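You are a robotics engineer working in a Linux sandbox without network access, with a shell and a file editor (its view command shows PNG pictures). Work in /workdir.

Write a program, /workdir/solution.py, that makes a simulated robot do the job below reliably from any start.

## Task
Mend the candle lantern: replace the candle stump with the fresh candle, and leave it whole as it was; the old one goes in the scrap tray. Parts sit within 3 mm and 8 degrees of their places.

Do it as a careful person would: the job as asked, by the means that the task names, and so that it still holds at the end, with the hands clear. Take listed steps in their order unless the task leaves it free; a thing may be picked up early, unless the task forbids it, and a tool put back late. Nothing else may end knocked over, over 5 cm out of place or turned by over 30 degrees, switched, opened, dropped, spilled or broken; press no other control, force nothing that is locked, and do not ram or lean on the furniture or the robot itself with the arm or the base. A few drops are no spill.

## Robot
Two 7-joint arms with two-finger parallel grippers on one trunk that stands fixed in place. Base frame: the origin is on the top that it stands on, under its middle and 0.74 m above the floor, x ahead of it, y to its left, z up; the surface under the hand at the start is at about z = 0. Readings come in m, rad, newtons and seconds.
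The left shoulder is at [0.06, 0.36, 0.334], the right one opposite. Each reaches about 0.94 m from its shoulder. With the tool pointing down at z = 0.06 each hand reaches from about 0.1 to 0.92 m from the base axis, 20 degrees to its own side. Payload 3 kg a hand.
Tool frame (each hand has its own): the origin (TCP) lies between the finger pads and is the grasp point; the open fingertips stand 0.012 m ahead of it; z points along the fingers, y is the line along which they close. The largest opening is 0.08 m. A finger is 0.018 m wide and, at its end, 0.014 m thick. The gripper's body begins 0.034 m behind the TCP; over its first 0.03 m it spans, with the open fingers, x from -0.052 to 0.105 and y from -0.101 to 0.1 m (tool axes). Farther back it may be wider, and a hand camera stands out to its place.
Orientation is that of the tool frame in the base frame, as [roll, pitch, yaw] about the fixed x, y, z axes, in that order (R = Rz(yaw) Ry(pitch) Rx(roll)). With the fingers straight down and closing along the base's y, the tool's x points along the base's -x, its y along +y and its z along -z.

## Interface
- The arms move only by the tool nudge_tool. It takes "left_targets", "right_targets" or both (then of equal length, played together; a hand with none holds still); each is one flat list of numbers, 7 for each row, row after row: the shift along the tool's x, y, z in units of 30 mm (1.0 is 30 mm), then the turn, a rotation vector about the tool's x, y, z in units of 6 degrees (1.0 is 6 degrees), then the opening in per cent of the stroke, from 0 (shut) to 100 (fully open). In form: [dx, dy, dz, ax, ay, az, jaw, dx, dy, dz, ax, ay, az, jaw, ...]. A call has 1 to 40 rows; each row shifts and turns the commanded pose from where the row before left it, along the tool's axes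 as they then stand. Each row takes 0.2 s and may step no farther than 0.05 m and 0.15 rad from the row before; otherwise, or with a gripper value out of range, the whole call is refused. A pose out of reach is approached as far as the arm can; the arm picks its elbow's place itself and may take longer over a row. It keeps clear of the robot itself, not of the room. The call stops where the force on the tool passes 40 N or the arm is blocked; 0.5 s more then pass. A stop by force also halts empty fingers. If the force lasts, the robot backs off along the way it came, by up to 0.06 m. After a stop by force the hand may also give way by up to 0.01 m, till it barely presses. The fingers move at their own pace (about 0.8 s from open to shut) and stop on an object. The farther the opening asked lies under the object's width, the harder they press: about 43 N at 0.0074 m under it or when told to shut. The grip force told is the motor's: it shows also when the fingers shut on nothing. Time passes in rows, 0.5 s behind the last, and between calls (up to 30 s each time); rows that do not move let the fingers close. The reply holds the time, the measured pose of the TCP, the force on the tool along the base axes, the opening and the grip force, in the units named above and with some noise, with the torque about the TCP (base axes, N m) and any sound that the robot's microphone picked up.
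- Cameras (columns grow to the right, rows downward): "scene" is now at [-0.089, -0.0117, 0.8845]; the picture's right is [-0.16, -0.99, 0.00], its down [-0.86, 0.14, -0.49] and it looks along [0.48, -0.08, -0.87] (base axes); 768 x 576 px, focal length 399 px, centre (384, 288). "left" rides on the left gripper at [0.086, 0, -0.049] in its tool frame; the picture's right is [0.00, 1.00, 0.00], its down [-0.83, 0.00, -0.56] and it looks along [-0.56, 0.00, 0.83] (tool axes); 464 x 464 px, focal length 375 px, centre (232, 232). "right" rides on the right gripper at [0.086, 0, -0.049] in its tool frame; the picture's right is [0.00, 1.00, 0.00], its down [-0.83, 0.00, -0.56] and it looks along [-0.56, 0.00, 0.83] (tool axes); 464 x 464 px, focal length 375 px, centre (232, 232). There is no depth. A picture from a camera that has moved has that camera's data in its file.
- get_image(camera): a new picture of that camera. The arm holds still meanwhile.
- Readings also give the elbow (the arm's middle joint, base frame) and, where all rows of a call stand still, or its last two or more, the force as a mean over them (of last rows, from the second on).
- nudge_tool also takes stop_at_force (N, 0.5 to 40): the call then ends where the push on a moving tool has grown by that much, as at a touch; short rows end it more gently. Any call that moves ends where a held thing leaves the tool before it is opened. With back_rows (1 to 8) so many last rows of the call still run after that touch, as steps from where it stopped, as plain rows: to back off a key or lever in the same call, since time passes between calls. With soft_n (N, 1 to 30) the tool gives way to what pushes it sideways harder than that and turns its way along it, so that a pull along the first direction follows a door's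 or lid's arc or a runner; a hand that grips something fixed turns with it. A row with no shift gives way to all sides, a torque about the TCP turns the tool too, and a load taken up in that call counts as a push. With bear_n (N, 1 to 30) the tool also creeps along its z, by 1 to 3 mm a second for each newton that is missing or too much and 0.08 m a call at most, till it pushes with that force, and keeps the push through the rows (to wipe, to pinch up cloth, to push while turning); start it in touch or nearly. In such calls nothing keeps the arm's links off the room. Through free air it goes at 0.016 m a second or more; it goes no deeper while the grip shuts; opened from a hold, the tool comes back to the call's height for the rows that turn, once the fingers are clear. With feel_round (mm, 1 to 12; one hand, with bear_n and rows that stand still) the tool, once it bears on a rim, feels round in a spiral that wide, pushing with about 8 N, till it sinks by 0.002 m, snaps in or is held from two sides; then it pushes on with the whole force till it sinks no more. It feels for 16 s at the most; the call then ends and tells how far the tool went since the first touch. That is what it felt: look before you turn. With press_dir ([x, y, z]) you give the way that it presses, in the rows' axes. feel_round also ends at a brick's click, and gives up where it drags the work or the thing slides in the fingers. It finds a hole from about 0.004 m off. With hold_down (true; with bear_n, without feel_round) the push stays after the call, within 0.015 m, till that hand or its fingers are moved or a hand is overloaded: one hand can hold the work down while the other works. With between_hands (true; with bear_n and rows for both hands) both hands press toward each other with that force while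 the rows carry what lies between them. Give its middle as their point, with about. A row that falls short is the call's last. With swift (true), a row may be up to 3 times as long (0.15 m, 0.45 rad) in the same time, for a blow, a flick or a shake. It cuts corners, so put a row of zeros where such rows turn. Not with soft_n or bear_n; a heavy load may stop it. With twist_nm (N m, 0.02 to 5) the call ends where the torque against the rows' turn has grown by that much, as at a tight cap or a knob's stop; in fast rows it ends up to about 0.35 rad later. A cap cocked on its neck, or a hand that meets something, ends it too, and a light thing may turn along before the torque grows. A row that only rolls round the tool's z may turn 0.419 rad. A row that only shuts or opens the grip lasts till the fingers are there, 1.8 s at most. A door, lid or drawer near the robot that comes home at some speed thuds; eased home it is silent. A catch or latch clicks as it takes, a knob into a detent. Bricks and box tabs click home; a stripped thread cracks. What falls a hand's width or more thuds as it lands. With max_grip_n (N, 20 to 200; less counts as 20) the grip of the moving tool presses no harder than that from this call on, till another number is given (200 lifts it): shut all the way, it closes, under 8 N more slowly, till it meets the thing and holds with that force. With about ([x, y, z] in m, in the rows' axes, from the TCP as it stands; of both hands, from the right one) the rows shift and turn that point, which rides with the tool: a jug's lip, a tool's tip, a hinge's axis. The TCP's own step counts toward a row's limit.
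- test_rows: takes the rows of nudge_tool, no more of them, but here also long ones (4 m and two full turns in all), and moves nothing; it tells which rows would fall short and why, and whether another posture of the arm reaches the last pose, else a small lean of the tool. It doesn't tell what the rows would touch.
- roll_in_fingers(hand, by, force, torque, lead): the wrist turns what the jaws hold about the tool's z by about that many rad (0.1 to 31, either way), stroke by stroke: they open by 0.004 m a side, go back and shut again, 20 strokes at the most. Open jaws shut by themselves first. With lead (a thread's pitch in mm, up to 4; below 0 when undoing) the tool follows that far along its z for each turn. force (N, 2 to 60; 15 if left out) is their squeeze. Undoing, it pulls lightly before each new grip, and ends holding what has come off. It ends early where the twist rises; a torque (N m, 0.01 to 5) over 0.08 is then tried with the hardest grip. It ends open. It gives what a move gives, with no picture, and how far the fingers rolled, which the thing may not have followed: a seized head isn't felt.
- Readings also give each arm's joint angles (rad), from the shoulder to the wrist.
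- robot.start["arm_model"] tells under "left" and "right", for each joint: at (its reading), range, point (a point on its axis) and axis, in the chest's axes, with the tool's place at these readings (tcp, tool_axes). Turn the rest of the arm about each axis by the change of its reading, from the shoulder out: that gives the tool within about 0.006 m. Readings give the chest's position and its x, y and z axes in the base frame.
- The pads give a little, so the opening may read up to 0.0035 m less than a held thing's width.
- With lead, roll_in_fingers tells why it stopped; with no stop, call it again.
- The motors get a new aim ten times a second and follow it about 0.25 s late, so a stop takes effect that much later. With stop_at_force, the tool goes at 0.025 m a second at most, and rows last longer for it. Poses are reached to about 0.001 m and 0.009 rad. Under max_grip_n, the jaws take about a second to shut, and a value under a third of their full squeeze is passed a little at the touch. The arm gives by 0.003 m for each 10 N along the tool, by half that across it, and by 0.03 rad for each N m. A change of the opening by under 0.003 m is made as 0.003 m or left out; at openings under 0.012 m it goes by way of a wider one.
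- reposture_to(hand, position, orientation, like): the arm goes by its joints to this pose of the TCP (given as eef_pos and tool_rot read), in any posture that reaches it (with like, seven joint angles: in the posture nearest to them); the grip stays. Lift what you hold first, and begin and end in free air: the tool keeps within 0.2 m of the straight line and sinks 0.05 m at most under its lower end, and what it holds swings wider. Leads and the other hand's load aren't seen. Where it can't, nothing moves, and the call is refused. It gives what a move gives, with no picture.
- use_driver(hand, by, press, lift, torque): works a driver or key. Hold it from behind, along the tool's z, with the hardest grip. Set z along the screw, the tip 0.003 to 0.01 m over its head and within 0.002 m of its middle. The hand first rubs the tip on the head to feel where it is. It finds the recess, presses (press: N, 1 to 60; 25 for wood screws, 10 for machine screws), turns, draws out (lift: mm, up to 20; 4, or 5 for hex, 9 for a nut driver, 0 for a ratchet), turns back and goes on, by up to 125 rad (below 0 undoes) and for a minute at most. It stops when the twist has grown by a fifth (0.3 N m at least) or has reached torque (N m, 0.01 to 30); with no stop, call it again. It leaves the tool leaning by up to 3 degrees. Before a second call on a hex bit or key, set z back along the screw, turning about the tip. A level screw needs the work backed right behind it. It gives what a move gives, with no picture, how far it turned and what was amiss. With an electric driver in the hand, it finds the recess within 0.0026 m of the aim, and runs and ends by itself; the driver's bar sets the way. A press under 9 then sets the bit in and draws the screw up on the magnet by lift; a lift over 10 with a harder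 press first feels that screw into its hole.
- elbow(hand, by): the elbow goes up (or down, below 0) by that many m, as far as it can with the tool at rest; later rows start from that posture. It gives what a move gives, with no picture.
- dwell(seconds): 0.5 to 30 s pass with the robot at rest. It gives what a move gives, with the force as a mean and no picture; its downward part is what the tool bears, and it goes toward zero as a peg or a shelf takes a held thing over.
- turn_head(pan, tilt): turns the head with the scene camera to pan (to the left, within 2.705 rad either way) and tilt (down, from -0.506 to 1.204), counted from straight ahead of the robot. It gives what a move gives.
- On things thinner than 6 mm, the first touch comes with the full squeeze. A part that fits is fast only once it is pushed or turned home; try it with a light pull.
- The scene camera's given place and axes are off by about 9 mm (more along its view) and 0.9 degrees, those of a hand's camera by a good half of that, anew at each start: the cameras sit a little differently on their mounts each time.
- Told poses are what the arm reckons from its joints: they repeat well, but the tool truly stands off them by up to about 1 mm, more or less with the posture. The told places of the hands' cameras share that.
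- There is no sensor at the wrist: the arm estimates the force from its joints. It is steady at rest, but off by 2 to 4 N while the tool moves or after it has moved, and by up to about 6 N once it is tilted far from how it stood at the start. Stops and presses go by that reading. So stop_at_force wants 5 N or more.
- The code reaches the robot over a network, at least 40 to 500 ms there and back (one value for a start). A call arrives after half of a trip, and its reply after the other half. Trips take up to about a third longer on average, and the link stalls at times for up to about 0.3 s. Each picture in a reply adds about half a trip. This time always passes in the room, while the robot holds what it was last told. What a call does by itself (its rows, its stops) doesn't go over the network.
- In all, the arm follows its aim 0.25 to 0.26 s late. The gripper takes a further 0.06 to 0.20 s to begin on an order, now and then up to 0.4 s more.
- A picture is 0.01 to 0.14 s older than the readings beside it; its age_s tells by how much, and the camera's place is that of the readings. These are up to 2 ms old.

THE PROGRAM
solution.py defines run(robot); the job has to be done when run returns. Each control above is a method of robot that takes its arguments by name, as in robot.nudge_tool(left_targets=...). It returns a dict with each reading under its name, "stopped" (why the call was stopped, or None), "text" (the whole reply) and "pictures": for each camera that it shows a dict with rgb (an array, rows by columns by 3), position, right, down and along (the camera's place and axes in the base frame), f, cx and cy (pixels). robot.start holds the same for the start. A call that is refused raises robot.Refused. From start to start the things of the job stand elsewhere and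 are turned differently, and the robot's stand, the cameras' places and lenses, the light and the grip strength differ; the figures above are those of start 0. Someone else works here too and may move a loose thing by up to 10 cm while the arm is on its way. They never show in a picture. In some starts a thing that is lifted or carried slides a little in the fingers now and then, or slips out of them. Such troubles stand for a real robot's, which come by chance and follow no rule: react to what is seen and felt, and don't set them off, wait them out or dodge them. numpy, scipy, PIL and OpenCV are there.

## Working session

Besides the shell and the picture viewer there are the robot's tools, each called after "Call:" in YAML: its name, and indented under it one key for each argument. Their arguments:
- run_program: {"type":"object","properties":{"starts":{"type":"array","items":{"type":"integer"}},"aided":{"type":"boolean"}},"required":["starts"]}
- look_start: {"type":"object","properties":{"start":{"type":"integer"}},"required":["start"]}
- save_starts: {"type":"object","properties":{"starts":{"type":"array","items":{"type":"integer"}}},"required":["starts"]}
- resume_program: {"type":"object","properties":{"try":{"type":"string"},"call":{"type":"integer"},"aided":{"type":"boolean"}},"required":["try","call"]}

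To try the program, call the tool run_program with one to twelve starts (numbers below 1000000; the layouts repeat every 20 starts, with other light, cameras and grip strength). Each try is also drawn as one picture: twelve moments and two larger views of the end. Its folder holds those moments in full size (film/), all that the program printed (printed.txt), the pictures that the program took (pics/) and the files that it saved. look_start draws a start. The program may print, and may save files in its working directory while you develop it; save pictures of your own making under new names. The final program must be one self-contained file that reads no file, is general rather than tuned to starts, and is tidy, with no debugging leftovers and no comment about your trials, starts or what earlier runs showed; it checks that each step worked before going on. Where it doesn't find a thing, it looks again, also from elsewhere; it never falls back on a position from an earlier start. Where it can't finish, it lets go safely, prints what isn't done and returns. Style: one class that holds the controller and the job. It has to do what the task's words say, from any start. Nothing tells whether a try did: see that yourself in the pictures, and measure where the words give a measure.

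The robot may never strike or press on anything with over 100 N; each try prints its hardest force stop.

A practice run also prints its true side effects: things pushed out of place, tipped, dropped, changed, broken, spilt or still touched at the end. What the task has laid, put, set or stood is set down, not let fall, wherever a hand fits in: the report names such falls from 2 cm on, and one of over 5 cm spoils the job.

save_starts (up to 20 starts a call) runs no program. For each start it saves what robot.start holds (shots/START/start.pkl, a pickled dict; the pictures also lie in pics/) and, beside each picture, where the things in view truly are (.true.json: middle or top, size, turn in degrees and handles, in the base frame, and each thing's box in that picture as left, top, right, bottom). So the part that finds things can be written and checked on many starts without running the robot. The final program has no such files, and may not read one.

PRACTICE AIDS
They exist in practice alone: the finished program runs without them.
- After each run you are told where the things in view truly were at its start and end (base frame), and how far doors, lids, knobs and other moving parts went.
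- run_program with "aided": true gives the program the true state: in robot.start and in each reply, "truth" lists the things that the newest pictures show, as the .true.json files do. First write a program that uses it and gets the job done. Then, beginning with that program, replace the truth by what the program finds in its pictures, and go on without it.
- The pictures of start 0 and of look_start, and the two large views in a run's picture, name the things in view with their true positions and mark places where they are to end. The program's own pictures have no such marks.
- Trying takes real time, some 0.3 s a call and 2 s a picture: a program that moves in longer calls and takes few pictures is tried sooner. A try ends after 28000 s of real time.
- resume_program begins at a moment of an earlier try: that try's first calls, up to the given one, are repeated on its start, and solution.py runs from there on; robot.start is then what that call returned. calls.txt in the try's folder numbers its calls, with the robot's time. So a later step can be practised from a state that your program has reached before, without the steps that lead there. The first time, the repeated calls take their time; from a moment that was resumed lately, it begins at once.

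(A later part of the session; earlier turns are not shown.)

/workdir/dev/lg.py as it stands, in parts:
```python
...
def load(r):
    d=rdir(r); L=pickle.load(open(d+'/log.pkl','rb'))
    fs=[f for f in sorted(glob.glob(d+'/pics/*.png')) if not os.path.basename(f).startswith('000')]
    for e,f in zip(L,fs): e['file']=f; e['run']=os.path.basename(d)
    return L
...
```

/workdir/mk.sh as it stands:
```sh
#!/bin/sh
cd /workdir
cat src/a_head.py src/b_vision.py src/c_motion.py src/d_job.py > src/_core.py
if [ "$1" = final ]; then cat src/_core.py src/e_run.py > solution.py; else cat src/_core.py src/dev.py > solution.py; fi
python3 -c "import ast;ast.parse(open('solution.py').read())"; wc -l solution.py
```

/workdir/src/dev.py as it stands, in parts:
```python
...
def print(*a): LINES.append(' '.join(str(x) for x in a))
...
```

View /workdir/runs/040_start5009/film.png

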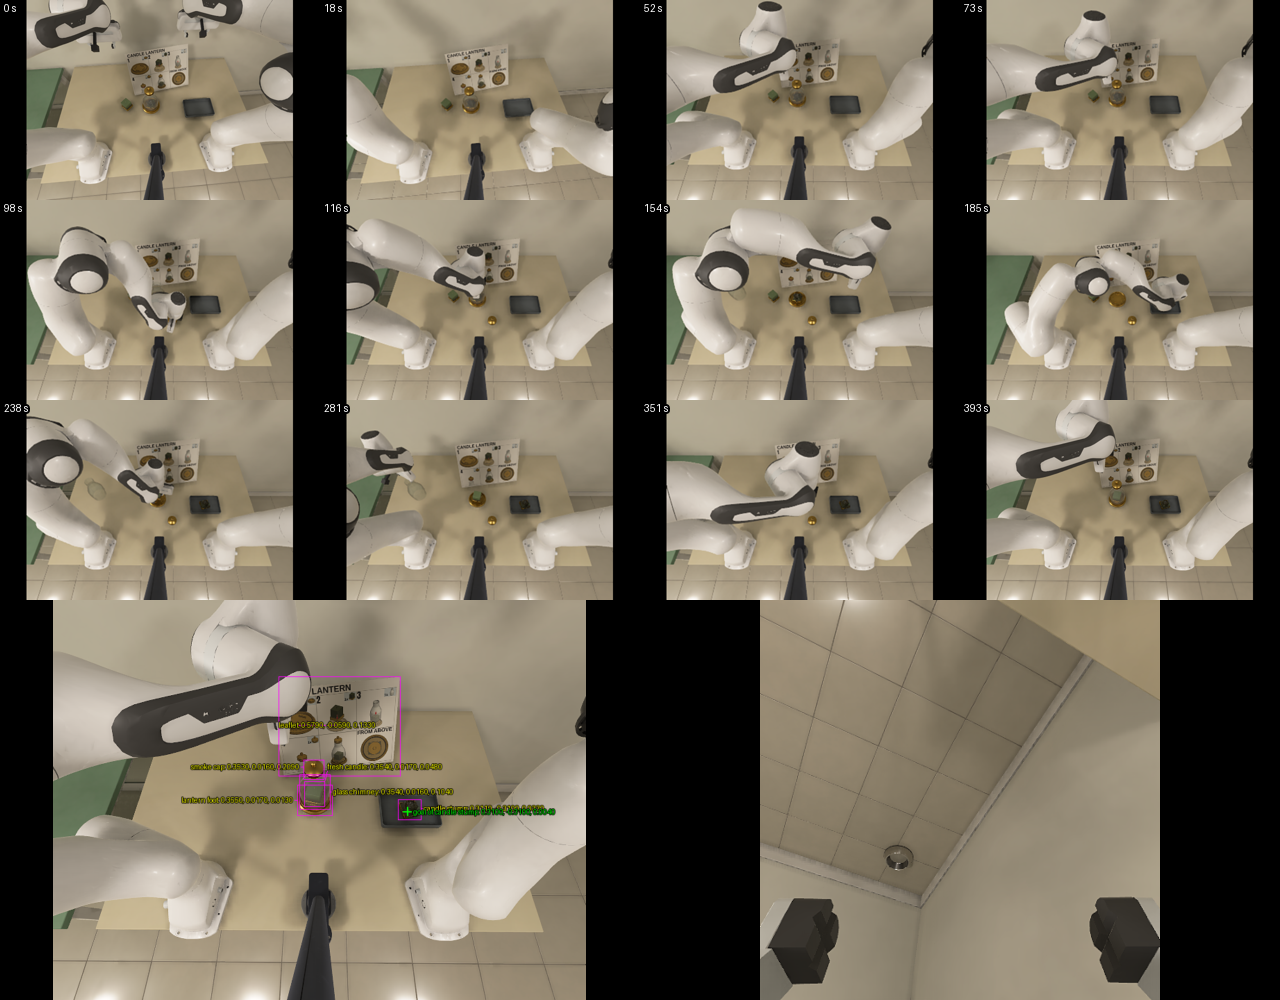

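```bash
cd /workdir && cmp solution.py final_v4.py && cat runs/040_start5009/printed.txt && python3 - <<'E'
import json,glob,numpy as np
for f in sorted(glob.glob('/workdir/runs/040_start5009/pics/*.json'))[-26:]:
    p=json.load(open(f)); r=np.array(p['right'])
    print(f.split('/')[-1], np.round(p['position'],3), 'hand yaw', round(np.degrees(np.arctan2(r[1],r[0]))))
E
grep -h "held thing left" runs/0*/dev.txt | wc -l
```

```text
Bringing the candle to the foot: the candle has moved by 0.083 m.
Bringing the chimney to the foot: the chimney slipped out of the fingers.
The lantern is whole again with the fresh candle; the stump is in the scrap tray.
142_left.json [0.378 0.275 0.161] hand yaw 47
145_left.json [0.379 0.273 0.087] hand yaw 47
152_left.json [0.379 0.274 0.122] hand yaw 48
155_left.json [0.27  0.036 0.147] hand yaw 77
158_left.json [0.269 0.036 0.12 ] hand yaw 78
188_left.json [0.312 0.091 0.184] hand yaw 30
191_left.json [0.319 0.565 0.368] hand yaw 30
195_left.json [0.318 0.481 0.274] hand yaw 60
199_left.json [0.317 0.48  0.206] hand yaw 60
204_left.json [0.317 0.48  0.239] hand yaw 60
211_left.json [0.301 0.413 0.369] hand yaw 60
213_left.json [0.316 0.156 0.369] hand yaw 15
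215_left.json [0.311 0.505 0.368] hand yaw 45
218_left.json [0.355 0.462 0.273] hand yaw 45
222_left.json [0.355 0.462 0.206] hand yaw 45
228_left.json [0.355 0.461 0.24 ] hand yaw 45
230_left.json [0.292 0.076 0.318] hand yaw 45
234_left.json [0.292 0.076 0.24 ] hand yaw 45
246_left.json [0.317 0.157 0.368] hand yaw 15
248_left.json [0.233 0.058 0.368] hand yaw -15
254_left.json [ 0.216 -0.     0.151] hand yaw -15
257_left.json [ 0.216 -0.     0.098] hand yaw -15
264_left.json [ 0.216 -0.     0.122] hand yaw -15
268_left.json [0.376 0.1   0.313] hand yaw -15
272_left.json [0.377 0.099 0.299] hand yaw -15
284_left.json [0.354 0.162 0.382] hand yaw 0
35
```

```bash
cd /workdir && ./mk.sh && tail -2 solution.py
```

```text
1249 solution.py
        open('dev.txt', 'w').write('\n'.join(LINES) + '\n')
        pickle.dump(d.log, open('log.pkl', 'wb'))
```

```bash
cd /workdir && ls && cat mk.sh && wc -l solution.py final_v4.py src/*.py && ls runs | tail -15
```

```text
dev
final_v1.py
final_v2.py
final_v3.py
final_v4.py
mk.sh
mkc.sh
mkc2.sh
mkx.sh
pics
runs
shots
solution.py
src
src_bak1
src_bak2
src_bak3
src_bak4
src_bak5
src_bak6
start0
#!/bin/sh
cd /workdir
cat src/a_head.py src/b_vision.py src/c_motion.py src/d_job.py > src/_core.py
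if [ "$1" = final ]; then cat src/_core.py src/e_run.py > solution.py; else cat src/_core.py src/dev.py > solution.py; fi
python3 -c "import ast;ast.parse(open('solution.py').read())"; wc -l solution.py
  1249 solution.py
  1166 final_v4.py
  1164 src/_core.py
   111 src/a_head.py
   334 src/b_vision.py
   224 src/c_motion.py
    25 src/chaos.py
    35 src/chaos2.py
    28 src/chaos3.py
   495 src/d_job.py
    85 src/dev.py
     2 src/e_run.py
    29 src/x1.py
    23 src/x2.py
    15 src/x3.py
  4985 total
039_start269
039_start271
039_start279
040_start5000
040_start5001
040_start5002
040_start5003
040_start5004
040_start5005
040_start5006
040_start5007
040_start5008
040_start5009
040_start5010
040_start5011
```

```bash
cd /workdir && cat src/a_head.py src/b_vision.py
```

```text
"""Mend the candle lantern: cap and chimney off, stump to the scrap tray, fresh candle in, all back on.

Things are found by fitting the outlines of their shapes to the pictures. Poses are 4 x 4 matrices in
the base frame. A thing's origin is the middle of its underside. A hand's pose has its origin at the
TCP, with z up and x the way its camera looks.
"""
import cv2
import numpy as np
from scipy.ndimage import maximum_filter1d, uniform_filter1d
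from scipy.optimize import least_squares, linprog
from scipy.spatial import KDTree
from scipy.spatial.transform import Rotation

# Each shape is a list of convex pieces: material, corner radius, and rings of (half width, height)
# or (half length, half width, offset in y, height), all in mm. A piece of no material only takes up room.
ROUND = 1000
PAN = ("brass", 2.7, [(28.9, 0), (29.4, 16.3)])
SHAPES = {
    "foot": [("brass foot", ROUND, [(62.1, 0), (62.1, 11), (57, 16)]),
             ("brass foot", ROUND, [(53.4, 16), (53.4, 24.6)])],
    "chimney": [("glass", ROUND, [(48.5, 0), (48.5, 10), (51.5, 35), (52.2, 55), (50.2, 82), (26.5, 140)]),
                ("glass neck", ROUND, [(26.5, 140), (27.2, 175)])],
    "cap": [("brass", ROUND, [(22, 0), (22, 21)]), ("brass", ROUND, [(29, 8), (29, 11.5)]),
            ("brass", ROUND, [(29, 21), (29, 23), (18, 31), (5, 35)]),
            ("brass", ROUND, [(5, 35), (8, 39), (8, 48), (5, 51.6)])],
    "candle": [PAN, ("wax", 1, [(26.2, 16.3)]), ("wax", 0.5, [(24.8, 17), (24.8, 62.4)])],
    "stump": [("", 3, [(22, 17), (22, 58)]), PAN, ("soot", 1, [(26.2, 16.3)]),
              ("soot", 3, [(24.8, 17), (24, 33), (21, 48)])],
    "tray": [("steel", 9, [(99.5, 64.5, 0, 0), (100, 65, 0, 25)])],
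    "leaflet": [("paper", 1, [(210, 96, 0, 0), (210, 2, 57, 265)])],
    "finger": [("", 1, [(11, 17, 0, -13), (11, 17, 0, 25)])],
    "mast": [("", ROUND, [(35, 0), (20, 60), (20, 500)]), ("", 1, [(15, 30, -40, 0), (15, 30, -40, 60)])],
    "arm base": [("", ROUND, [(80, 0), (80, 500)])],
}
# Rows: yellowness, greenness and brightness, from the logarithms of red, green and blue.
TONES = np.array([[0.5, 0.5, -1], [-1, 1, 0], [1 / 3, 1 / 3, 1 / 3]], np.float32)
CEILING = 0.45  # a fourth tone is the yellowness, cut off this far above its median
# Weights on these tones that make a material stand out from the table by about 1.
CONTRAST = {"brass": (2.5, 0, 0, 0), "brass foot": (0, 0, 0, 3.5), "wax": (0, 5, 0, 0), "soot": (-1, 1.5, -0.8, 0),
            "steel": (-2, 0, -0.4, 0), "paper": (-10, 0, 0, 0), "glass": (-2, 2, -10, 0),
            "glass neck": (-10, 10, -3, 0)}

GRIP_HEIGHT = {"cap": 0.0485, "chimney": 0.157, "stump": 0.032, "candle": 0.038}
GRIP_WIDTH = {"cap": 0.015, "chimney": 0.053, "stump": 0.048, "candle": 0.050}
SEAT_HEIGHT = {"cap": 0.183, "chimney": 0.016, "stump": 0.016, "candle": 0.016}
SEAT_DEPTH = {"cap": 0.008, "chimney": 0.0086, "candle": 0.005}
CLEARANCE = {"cap": 0.024, "chimney": 0.034, "stump": 0.036, "candle": 0.036}  # over all that it could slide down
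# A seat is felt for along a spiral, scaled along and across the finger pads.
SPIRAL = np.array([(np.cos(2.4 * k), np.sin(2.4 * k)) * np.sqrt([0.18 * k]) for k in range(26)])
SPIRAL_SCALE = {"cap": (0.002, 0.002), "chimney": (0.002, 0.002), "candle": (0.0012, 0.0008)}
SQUARE = ("stump", "candle")
# Tilts in degrees at which a fallen part comes to lie, and the height and width of the waist it is then taken by.
LYING = {"cap": (130, 48), "candle": (95,)}
WAIST = {"cap": (0.016, 0.056), "candle": (0.036, 0.05)}
LEAN = np.array([-28, 70])  # degrees by which the hand can lean at the table, camera down and camera up
# The leaning arm as balls: how far ahead of the TCP, what share of the way to the shoulder, height and radius.
LEANING_ARM = ((0, 0, 0.03, 0.11), (0.07, 0, 0.04, 0.11), (0.19, 0, 0.11, 0.08), (0.2, 0.17, 0.11, 0.095),
               (0.2, 0.33, 0.22, 0.085))
TRAY_FLOOR = 0.004
# Heights against the distance from the foot's axis, and against the distance outside the tray's edge.
FOOT_PROFILE = ((0.049, 0.05, 0.0534, 0.0535, 0.057, 0.062, 0.0621), (0.019, 0.0246, 0.0246, 0.016, 0.016, 0.011, 0))
TRAY_PROFILE = ((-0.005, -0.004, 0, 0.0001), (TRAY_FLOOR, 0.025, 0.025, 0))

REACH = (0.30, 0.78)  # from the shoulder's axis, with the fingers down
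TWIST = (-2.7, 1.2)  # of the last joint
CRUISE = 0.32
HIGHEST = 0.49  # for moves across the table
# The hand as boxes that go on upward: x from, x to, half width, underside.
HAND_BOXES = ((-0.011, 0.011, 0.056, -0.013), (-0.04, 0.04, 0.101, 0.034), (-0.105, 0.052, 0.05, 0.034))
SHOULDER = {"left": np.array([0.06, 0.36]), "right": np.array([0.06, -0.36])}
SIDE = {"left": 1, "right": -1}
OTHER = {"left": "right", "right": "left"}
DOWN = np.diag([-1.0, 1.0, -1.0, 1.0])  # between a hand's pose and its tool frame


def motion(vectors):
    """Poses from rows of a shift and a rotation vector."""
    vectors = np.asarray(vectors, float)
    poses = np.zeros(vectors.shape[:-1] + (4, 4))
    poses[..., :3, :3] = Rotation.from_rotvec(vectors[..., 3:]).as_matrix()
    poses[..., :3, 3] = vectors[..., :3]
    poses[..., 3, 3] = 1
    return poses


def between(first, second):
    """Shift and rotation vector from one pose to another, in the axes of the first."""
    step = np.linalg.inv(first) @ second
    return np.r_[step[:3, 3], Rotation.from_matrix(step[:3, :3]).as_rotvec()]


def upright(x, y, z, yaw=0.0):
    return motion([x, y, z, 0, 0, yaw])


def yaw_of(pose):
    return np.arctan2(pose[1, 0], pose[0, 0])


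def apply(pose, points):
    return points @ pose[:3, :3].T + pose[:3, 3]


def wrap(angle, period=2 * np.pi):
    return (angle + period / 2) % period - period / 2


def grid(*axes):
    return np.stack(np.meshgrid(*axes, indexing="ij"), -1).reshape(-1, len(axes))


class LanternMender:
    def __init__(self, robot):
        self.robot = robot
        self.reading = robot.start
        self.pieces, self.clouds, self.tilt, self.grip_height, self.grip_width = {}, {}, {}, {}, {}
        for name in SHAPES:
            self.model(name)
        self.pieces["lantern"] = self.pieces["foot"] + [(material, rings + (0, 0, SEAT_HEIGHT["cap"]))
                                                        for material, rings in self.pieces["cap"]]
        self.mount = {camera: np.eye(4) for camera in ("scene", "left", "right")}
        self.calibrated = set()
        self.disagreements = 0  # calibrations that have failed
        self.hand = "left"
        self.lean = {hand: np.eye(4) for hand in SIDE}  # of the real hand against its pose
        self.aim = {hand: self.pose(hand) for hand in SIDE}
        self.jaw = 100.0
        self.at = {}  # poses of the things
        self.on = {"cap": "foot", "chimney": "foot", "stump": "foot", "candle": "table"}
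        self.held = None
        self.grasp = np.eye(4)  # pose of the held thing in the hand
        self.sunk = 0.0  # how far it has slid down since it was gripped
        self.sure_grip = False  # whether it was taken squarely, from the table
        self.handled = set()
        self.fallen = set()  # parts that may not be upright
        self.blocked = {hand: [] for hand in SIDE}  # poses that it has failed to reach
        self.spin = None  # the foot's yaw when it was first seen
        self.bare = None

    # ---------------------------------------------------------------- shapes

    @staticmethod
    def rings(corner, sizes):
        """Points round each ring of a piece: rectangles with rounded corners, or circles."""
        angles = np.arange(96) * np.pi / 48
        square = np.c_[np.cos(angles), np.sin(angles)]
        square /= np.abs(square).max(1, keepdims=True)
        rings = []
        for size in sizes:
            *half, offset, z = size if len(size) == 4 else (size[0], size[0], 0, size[1])
            radius = min(corner, *half)
            core = np.clip(square * half, radius - np.array(half), np.array(half) - radius)
            out = square * half - core
            ring = core + radius * out / np.linalg.norm(out, axis=1, keepdims=True)
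            rings.append(np.c_[ring + [0, offset], np.full(len(ring), z)])
        return np.array(rings) / 1000

    def model(self, name, tilt=0):
        """Take a thing to stand upright, or to lie tilted with its top toward -x and its waist over its origin."""
        pieces = [(material, self.rings(corner, rings)) for material, corner, rings in SHAPES[name]]
        height, width = WAIST[name] if tilt else (GRIP_HEIGHT.get(name), GRIP_WIDTH.get(name))
        if tilt:
            turn = motion([0, 0, 0, 0, -np.radians(tilt), 0]) @ upright(0, 0, -height)
            rise = -min(apply(turn, rings)[..., 2].min() for _, rings in pieces)
            pieces = [(material, apply(turn, rings) + (0, 0, rise)) for material, rings in pieces]
            height = rise + 0.003
        self.pieces[name], self.tilt[name], self.grip_height[name], self.grip_width[name] = pieces, tilt, height, width
        self.clouds[name] = self.cloud(name)

    def cloud(self, name):
        """Points all over a thing, about 15 mm apart."""
        points = np.vstack([np.linspace(low, high, int(np.abs(high - low).max() / 0.015) + 2).reshape(-1, 3)
                            for _, rings in self.pieces[name] for low, high in zip(rings, rings[1:])])
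        points = points[np.argsort(-points[:, 2])]
        return points[np.unique(np.round(points[:, :2] / 0.012), axis=0, return_index=True)[1]]

    def stack(self, name):
        """A thing, what it sits on, and all else that sits there."""
        base = self.on[name] if self.on.get(name) in ("foot", "tray") else name
        return [base] + [part for part, under in self.on.items() if under == base]

    def believe(self, name, pose):
        """Take a new pose for a thing; what sits on it goes along."""
        for part, under in self.on.items():
            if under == name and part in self.at:
                self.at[part] = pose @ np.linalg.inv(self.at[name]) @ self.at[part]
        self.at[name] = pose

    def rest(self, name, x, y, yaw):
        """What a loose part comes to lie on at a place, and its pose there: level, or leaning on a rim."""
        foot, tray = self.at["foot"], self.at["tray"]
        if self.tilt[name]:
            return "table", upright(x, y, 0, yaw)
        if np.linalg.norm(foot[:2, 3] - (x, y)) < (0.025 if name == "cap" else 0.005):
            return "foot", upright(x, y, SEAT_HEIGHT[name], yaw)
        edge = min((rings[0] for _, rings in self.pieces[name]), key=lambda ring: ring[0, 2])
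        edge = apply(upright(0, 0, 0, yaw), edge)[:, :2]
        base = np.vstack([scale * edge for scale in np.linspace(0.9 if name == "chimney" else 0.1, 0.94, 10)])
        from_foot = np.linalg.norm(base + (x, y) - foot[:2, 3], axis=1)
        from_tray = (np.abs((base + (x, y) - tray[:2, 3]) @ tray[:2, :2]) - (0.1, 0.065)).max(1)
        ground = np.maximum(np.interp(from_foot, *FOOT_PROFILE), np.interp(from_tray, *TRAY_PROFILE))
        if ground.max() <= TRAY_FLOOR:
            return "tray" if from_tray.max() < 0 else "table", upright(x, y, ground.max(), yaw)
        z, along_x, along_y = linprog([1, 0, 0], -np.c_[np.ones(len(base)), base], -ground,
                                      bounds=[(0, 1), (-0.55, 0.55), (-0.55, 0.55)]).x
        return "rim", motion([x, y, z, np.arctan(along_y), -np.arctan(along_x), 0]) @ upright(0, 0, 0, yaw)

    def settle(self, name):
        """Take a part that is out of the fingers to rest on what is under it; a lean that was seen is kept."""
        self.on[name], pose = self.rest(name, *self.at[name][:2, 3], yaw_of(self.at[name]))
        if self.on[name] != "rim" or self.at[name][2, 2] > 0.99:
            self.at[name] = pose

    # ---------------------------------------------------------------- pictures

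    def look(self, camera=None):
        camera = camera or self.hand
        return self.develop(camera, self.call("get_image", camera=camera)["pictures"][camera])

    def develop(self, camera, picture):
        pose = np.eye(4)
        pose[:3] = np.stack([picture[key] for key in ("right", "down", "along", "position")], 1)
        light = np.log(cv2.GaussianBlur(picture["rgb"].astype(np.float32), (0, 0), 0.7) + 8)
        fingers = [self.pose() @ self.lean[self.hand] @ upright(0, side * (self.gap() / 2 + 0.016), 0)
                   for side in (-1, 1) if camera != "scene"]
        tones = light @ TONES.T
        tones = np.dstack([tones, np.minimum(tones[..., 0], np.median(tones[..., 0]) + CEILING)])
        return {"camera": camera, "pose": pose, "f": picture["f"], "tones": tones,
                "centre": np.array([picture["cx"], picture["cy"]]) - 0.5, "fingers": fingers}

    def project(self, view, points, mount=None):
        eye = view["pose"] @ (self.mount[view["camera"]] if mount is None else mount)
        seen = (points - eye[:3, 3]) @ eye[:3, :3]
        return view["centre"] + view["f"] * seen[..., :2] / np.maximum(seen[..., 2:], 0.02)

    @staticmethod
    def sample(image, pixels):
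        pixels = pixels.astype(np.float32)
        return cv2.remap(image, pixels[..., 0], pixels[..., 1], cv2.INTER_LINEAR, borderValue=(np.nan,) * 4)

    def unhidden(self, view, name):
        """The picture's tones, blanked where the fingers or other opaque things are, unless behind this thing."""
        eye = view["pose"][:3, 3]
        ignored = ["chimney"] + self.stack(name) * (name != "chimney")
        ignored += ["foot", "tray"] * (name in SQUARE and name in self.handled)
        things = [(other, self.at[other]) for other in self.at if other in (name, self.held) or other not in ignored]
        things.sort(key=lambda thing: (thing[0] == self.held, -np.linalg.norm(thing[1][:3, 3] - eye)))
        hidden = np.zeros(view["tones"].shape[:2], np.uint8)
        for other, pose in things + [("finger", pose) for pose in view["fingers"]]:
            for _, rings in self.pieces[other] * (other != "chimney" or name != "chimney"):
                hull = cv2.convexHull(self.project(view, apply(pose, rings.reshape(-1, 3))).astype(np.int32))
                cv2.fillConvexPoly(hidden, hull, int(other != name))
                cv2.polylines(hidden, [hull], True, int(other != name), 25 if other == name else 5)
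        tones = view["tones"].copy()
        tones[hidden > 0] = np.nan
        return tones

    def outline(self, view, name, pose, spacing):
        """Points of a thing's outlines in its own frame, their outward normals and their contrasts."""
        hulls = []
        for material, rings in self.pieces[name]:
            vertices = rings.reshape(-1, 3)
            pixels = self.project(view, apply(pose, vertices))
            order = cv2.convexHull(pixels.astype(np.float32), returnPoints=False)[:, 0]
            order = np.r_[order, order[0]]
            sides = np.diff(pixels[order], axis=0)
            lengths = np.hypot(*sides.T) + 1e-9
            normals = sides[:, ::-1] * [1, -1] / lengths[:, None]
            hulls.append((material, vertices[order], np.r_[0, np.cumsum(lengths)], normals,
                          (pixels[order[1:]] * normals).sum(1)))
        found = []
        for index, (material, corners, run, normals, _) in enumerate(hulls):
            if not material:
                continue
            marks = np.linspace(0, run[-1], min(int(run[-1] / spacing) + 4, 500), endpoint=False)
            points = np.stack([np.interp(marks, run, axis) for axis in corners.T], 1)
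            pixels = self.project(view, apply(pose, points))
            keep = np.ones(len(marks), bool)
            for other, (other_material, _, _, other_normals, limits) in enumerate(hulls):
                if other > index or (other < index and other_material[:5] == material[:5]):
                    keep &= (pixels @ other_normals.T - limits).max(1) > 0
            found.append(np.c_[points, normals[np.searchsorted(run, marks, "right") - 1],
                               np.tile(CONTRAST[material], (len(marks), 1))][keep])
        return np.split(np.vstack(found), [3, 5], axis=1)

    def edges(self, view, tones, name, pose, reach):
        """Pair outline points with edges up to `reach` off; also give the share of the outline that lies on edges.
        The unit is a pixel, or more from close up. An edge counts for less if another lies just outside it."""
        points, normals, contrast = self.outline(view, name, pose, 3)
        placed = apply(pose, points)
        pixels = self.project(view, placed)
        unit = np.clip(0.18 / np.linalg.norm(placed - view["pose"][:3, 3], axis=1, keepdims=True), 1, 3)
        offsets = np.arange(-reach - 2, reach + 6.1, 0.5)
        across = self.sample(tones, pixels[:, None] + offsets[:, None] * (unit * normals)[:, None])
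        cue = (across * contrast[:, None]).sum(2)
        slope, offsets = cue[:, :-4] - cue[:, 4:], offsets[2:-10]
        in_sight = np.isfinite(slope[:, np.abs(offsets).argmin()])
        slope = uniform_filter1d(np.nan_to_num(slope).clip(-2, 2), 3, axis=0).clip(0)
        strength = np.minimum(slope, 0.4 + 0.2 * slope)
        merit = strength[:, :-8] - 0.6 * np.maximum(strength[:, 6:-2], strength[:, 8:])
        peak = (merit * np.exp(-0.5 * (offsets / (1.5 * reach)) ** 2)).argmax(1)
        near = slope[:, :-8] ** 2 * (np.abs(offsets - offsets[peak, None]) <= 1.5) + 1e-12
        offset = near @ offsets / near.sum(1)
        good = in_sight & (merit[np.arange(len(peak)), peak] > 0.15)
        found = pixels + offset[:, None] * unit * normals
        share = np.sum(good & (np.abs(offset) < 1.5)) / (in_sight.sum() + 10)
        return (view, points[good], (normals / unit)[good], found[good]), share

    def misfit(self, match, pose, mount=None):
        """How far the outline points lie from their edges, with large distances played down."""
        view, points, normals, found = match
        miss = ((self.project(view, apply(pose, points), mount) - found) * normals).sum(1)
        return miss / (1 + 2 * miss ** 2) ** 0.3

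    def fit(self, view, tones, name, pose, freedom):
        """Draw a pose to the edges along the given motions; also give the share of the outline that fits."""
        x = np.zeros(len(freedom))
        for reach in (8, 5, 3, 3):
            match, _ = self.edges(view, tones, name, pose @ motion(x @ freedom), reach)
            x = least_squares(lambda x: np.r_[self.misfit(match, pose @ motion(x @ freedom)), x], x, max_nfev=12).x
        pose = pose @ motion(x @ freedom)
        return pose, self.edges(view, tones, name, pose, 3)[1]

    def search(self, view, tones, name, anchors, shifts, freedom):
        """The best fit among the anchor poses, each shifted in all the given ways."""
        leads = []
        for anchor in anchors:
            points, normals, contrast = self.outline(view, name, anchor, 5)
            pick = slice(None, None, len(points) // 100 + 1)
            pixels = self.project(view, apply(anchor, points[pick]) + shifts[:, None])
            width = np.clip(np.median(np.linalg.norm(pixels[1] - pixels[0], axis=1)), 2, 8) * normals[pick]
            step = self.sample(tones, pixels - width) - self.sample(tones, pixels + width)
            step = (step * contrast[pick]).sum(2).clip(-0.3, 0.7)
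            score = np.nansum(step, 1) / (np.isfinite(step).sum(1) + 0.3 * step.shape[1])
            if "leaflet" in self.at:  # nothing stands where the leaflet does
                places = apply(np.linalg.inv(self.at["leaflet"]), anchor[:3, 3] + shifts)
                score[(np.abs(places[:, :2]) < (0.21, 0.1)).all(1)] = -1
            leads.append((score.max(), upright(*shifts[score.argmax()]) @ anchor))
        leads.sort(key=lambda lead: -lead[0])
        return max((self.fit(view, tones, name, pose, freedom) for _, pose in leads[:4]), key=lambda fit: fit[1])

    def standing(self, name):
        """The motions that are open to a thing that stays on a level."""
        is_round = name in ("foot", "chimney", "cap") and not self.tilt[name]
        return np.diag([0.01, 0.01, 0, 0, 0, 0.2])[[0, 1] if is_round else [0, 1, 5]]

    def scan(self, view, name, around, radius):
        """Search a square round a pose for a thing that stands at that height. The foot is sought with its cap on;
        from close above, where the two look alike, the cap is sought first, since it is seen whole."""
        turns = {"stump": np.arange(-45, 45, 11.25), "candle": np.arange(-45, 45, 11.25),
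                 "tray": np.arange(-90, 90, 12), "leaflet": np.arange(-42, 43, 7)}.get(name, [0])
        turns = np.arange(0, 360, 15) if self.tilt[name] else turns
        shape, shares = "lantern" if name == self.on["cap"] == "foot" else name, []
        if shape == "lantern" and view["camera"] != "scene":
            cap, share = self.scan(view, "cap", around @ upright(0, 0, SEAT_HEIGHT["cap"]), radius)
            shape, shares, around, radius = name, [share], cap @ upright(0, 0, -SEAT_HEIGHT["cap"]), 0
        tile = np.arange(-8, 9) * np.clip(np.linalg.norm((view["pose"] - around)[:3, 3]) * 0.008, 0.002, 0.005)
        count = int(np.ceil(radius / np.ptp(tile) - 0.5))
        tiles = np.arange(-count, count + 1) * np.ptp(tile)
        anchors = [upright(x, y, 0) @ around @ upright(0, 0, 0, yaw)
                   for x, y, yaw in grid(tiles, tiles, np.radians(turns))]
        tones, shifts = self.unhidden(view, name), grid(tile, tile, [0])
        pose, share = self.search(view, tones, shape, anchors, shifts, self.standing(name))
        return pose, np.mean([share, *shares])

    def scan_rests(self, view, name, around):
        """Search near a pose for a part that may have come down on a rim."""
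        near, tile = np.arange(-4, 5) * 0.008, np.arange(-2, 3) * 0.002
        turns = np.radians(np.arange(-45, 45, 11.25)) if name in SQUARE else [0]
        anchors = [self.rest(name, *place)[1] for place in grid(near, near, turns) + [*around[:2, 3], yaw_of(around)]]
        return self.search(view, self.unhidden(view, name), name, anchors, grid(tile, tile, [0]), self.standing(name))

    def support(self, view, name, pose):
        """How many points of a thing's outline lie right on edges."""
        return len(self.edges(view, self.unhidden(view, name), name, pose, 1)[0][1])

    def scan_tilts(self, view, name, pose, share, radius):
        """Better the fit of a fallen part by trying each way that it may lie on the table, and model it so."""
        around, radius = (pose, 0.02) if share > 0.6 else (self.at[name], radius)
        fits = [(1.06 * share * self.support(view, name, pose), self.tilt[name], pose, share)]
        for tilt in (0, *LYING[name]):
            self.model(name, tilt)
            elsewhere, rival = self.scan(view, name, upright(*around[:2, 3], 0), radius)
            if rival > 0.5:
                fits.append((rival * self.support(view, name, elsewhere), tilt, elsewhere, rival))
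        _, tilt, pose, share = max(fits, key=lambda fit: fit[0])
        self.model(name, tilt)
        return pose, share

    def seat_yaw(self, view):
        """The turn that squares the foot with its ribs, or with the pan between them, and how clear that is."""
        filled = any(self.on[name] == "foot" for name in SQUARE)
        axis = np.arange(-110, 111) * 0.0004
        points = grid(axis, axis, [0.03 if filled else 0.02]).reshape(len(axis), len(axis), 3)
        patch = self.sample(self.unhidden(view, "foot"), self.project(view, apply(self.at["foot"], points)))
        patch = np.where(np.hypot(points[..., 0], points[..., 1]) < 0.042, patch[..., 2], np.nan)
        score = np.full(90, 1e-9)
        for degrees in range(180):
            turned = cv2.warpAffine(patch, cv2.getRotationMatrix2D((110, 110), -degrees, 1), patch.shape,
                                    borderValue=np.nan)
            score[degrees % 90] += np.sum(np.nansum((turned[2:] - turned[:-2]).clip(-0.3, 0.3), 1) ** 2)
        off_peak = wrap(np.arange(90) - score.argmax(), 90)
        weight = (score - 0.5 * (score.max() + np.median(score))).clip(1e-12) * (np.abs(off_peak) < 6)
        turn = np.radians(wrap(score.argmax() + off_peak @ weight / weight.sum(), 90))
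        return turn, score.max() / np.median(score)

    def spot(self, view, name, radius=0.13):
        """Measure a thing where it is believed to be, else search round there. Tells whether it was seen.
        A fit elsewhere must be better, and must not owe that to being mostly out of sight."""
        pose, share = self.fit(view, self.unhidden(view, name), name, self.at[name], self.standing(name))
        if share < 0.6:
            elsewhere, rival = self.scan(view, name, self.at[name], radius)
            if name in self.handled and not self.tilt[name]:
                elsewhere, rival = self.scan_rests(view, name, elsewhere if rival > share else pose)
            if rival > share + 0.08 and self.support(view, name, elsewhere) > self.support(view, name, pose):
                pose, share = elsewhere, rival
        if name in self.fallen and name in LYING:
            pose, share = self.scan_tilts(view, name, pose, share, radius)
        if share < (0.28 if name == "stump" else 0.38):
            return False
        self.believe(name, pose)
        if name == "foot" and self.on["chimney"] == "table" and self.handled.isdisjoint(self.stack(name)):
            turn, clearness = self.seat_yaw(view)
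            if clearness > 2:
                self.believe(name, pose @ upright(0, 0, 0, turn))
                self.spin = self.spin if self.spin is not None else yaw_of(self.at[name])
        return True

    def spot_held(self, view):
        """Measure whether the held thing has slid down, and how far a square one lies to one side."""
        name, believed = self.held, self.at[self.held]
        freedom = np.array([[*0.003 * self.grasp[1, :3], 0, 0, 0], [0, 0, 0.002, 0, 0, 0]])
        tones, shifts = self.unhidden(view, name), grid([0], [0], np.linspace(-0.003, 0.003, 5))
        pose, share = self.fit(view, tones, name, believed, freedom)
        anchors = [upright(0, 0, self.sunk - sunk) @ believed for sunk in np.arange(0, 0.032, 0.006)]
        elsewhere, rival = self.search(view, tones, name, anchors, shifts, freedom)
        if rival > share + 0.15:
            pose, share = elsewhere, rival
        if share > 0.4:
            _, aside, rise = (np.linalg.solve(self.pose(), pose) - self.grasp)[:3, 3]
            sunk = self.sunk - rise
            sunk *= sunk > (0.009 if name == "chimney" else 0.004)
            self.grasp = upright(0, aside * (name in SQUARE), self.sunk - sunk) @ self.grasp
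            self.sunk, self.at[name] = sunk, self.pose() @ self.grasp
```

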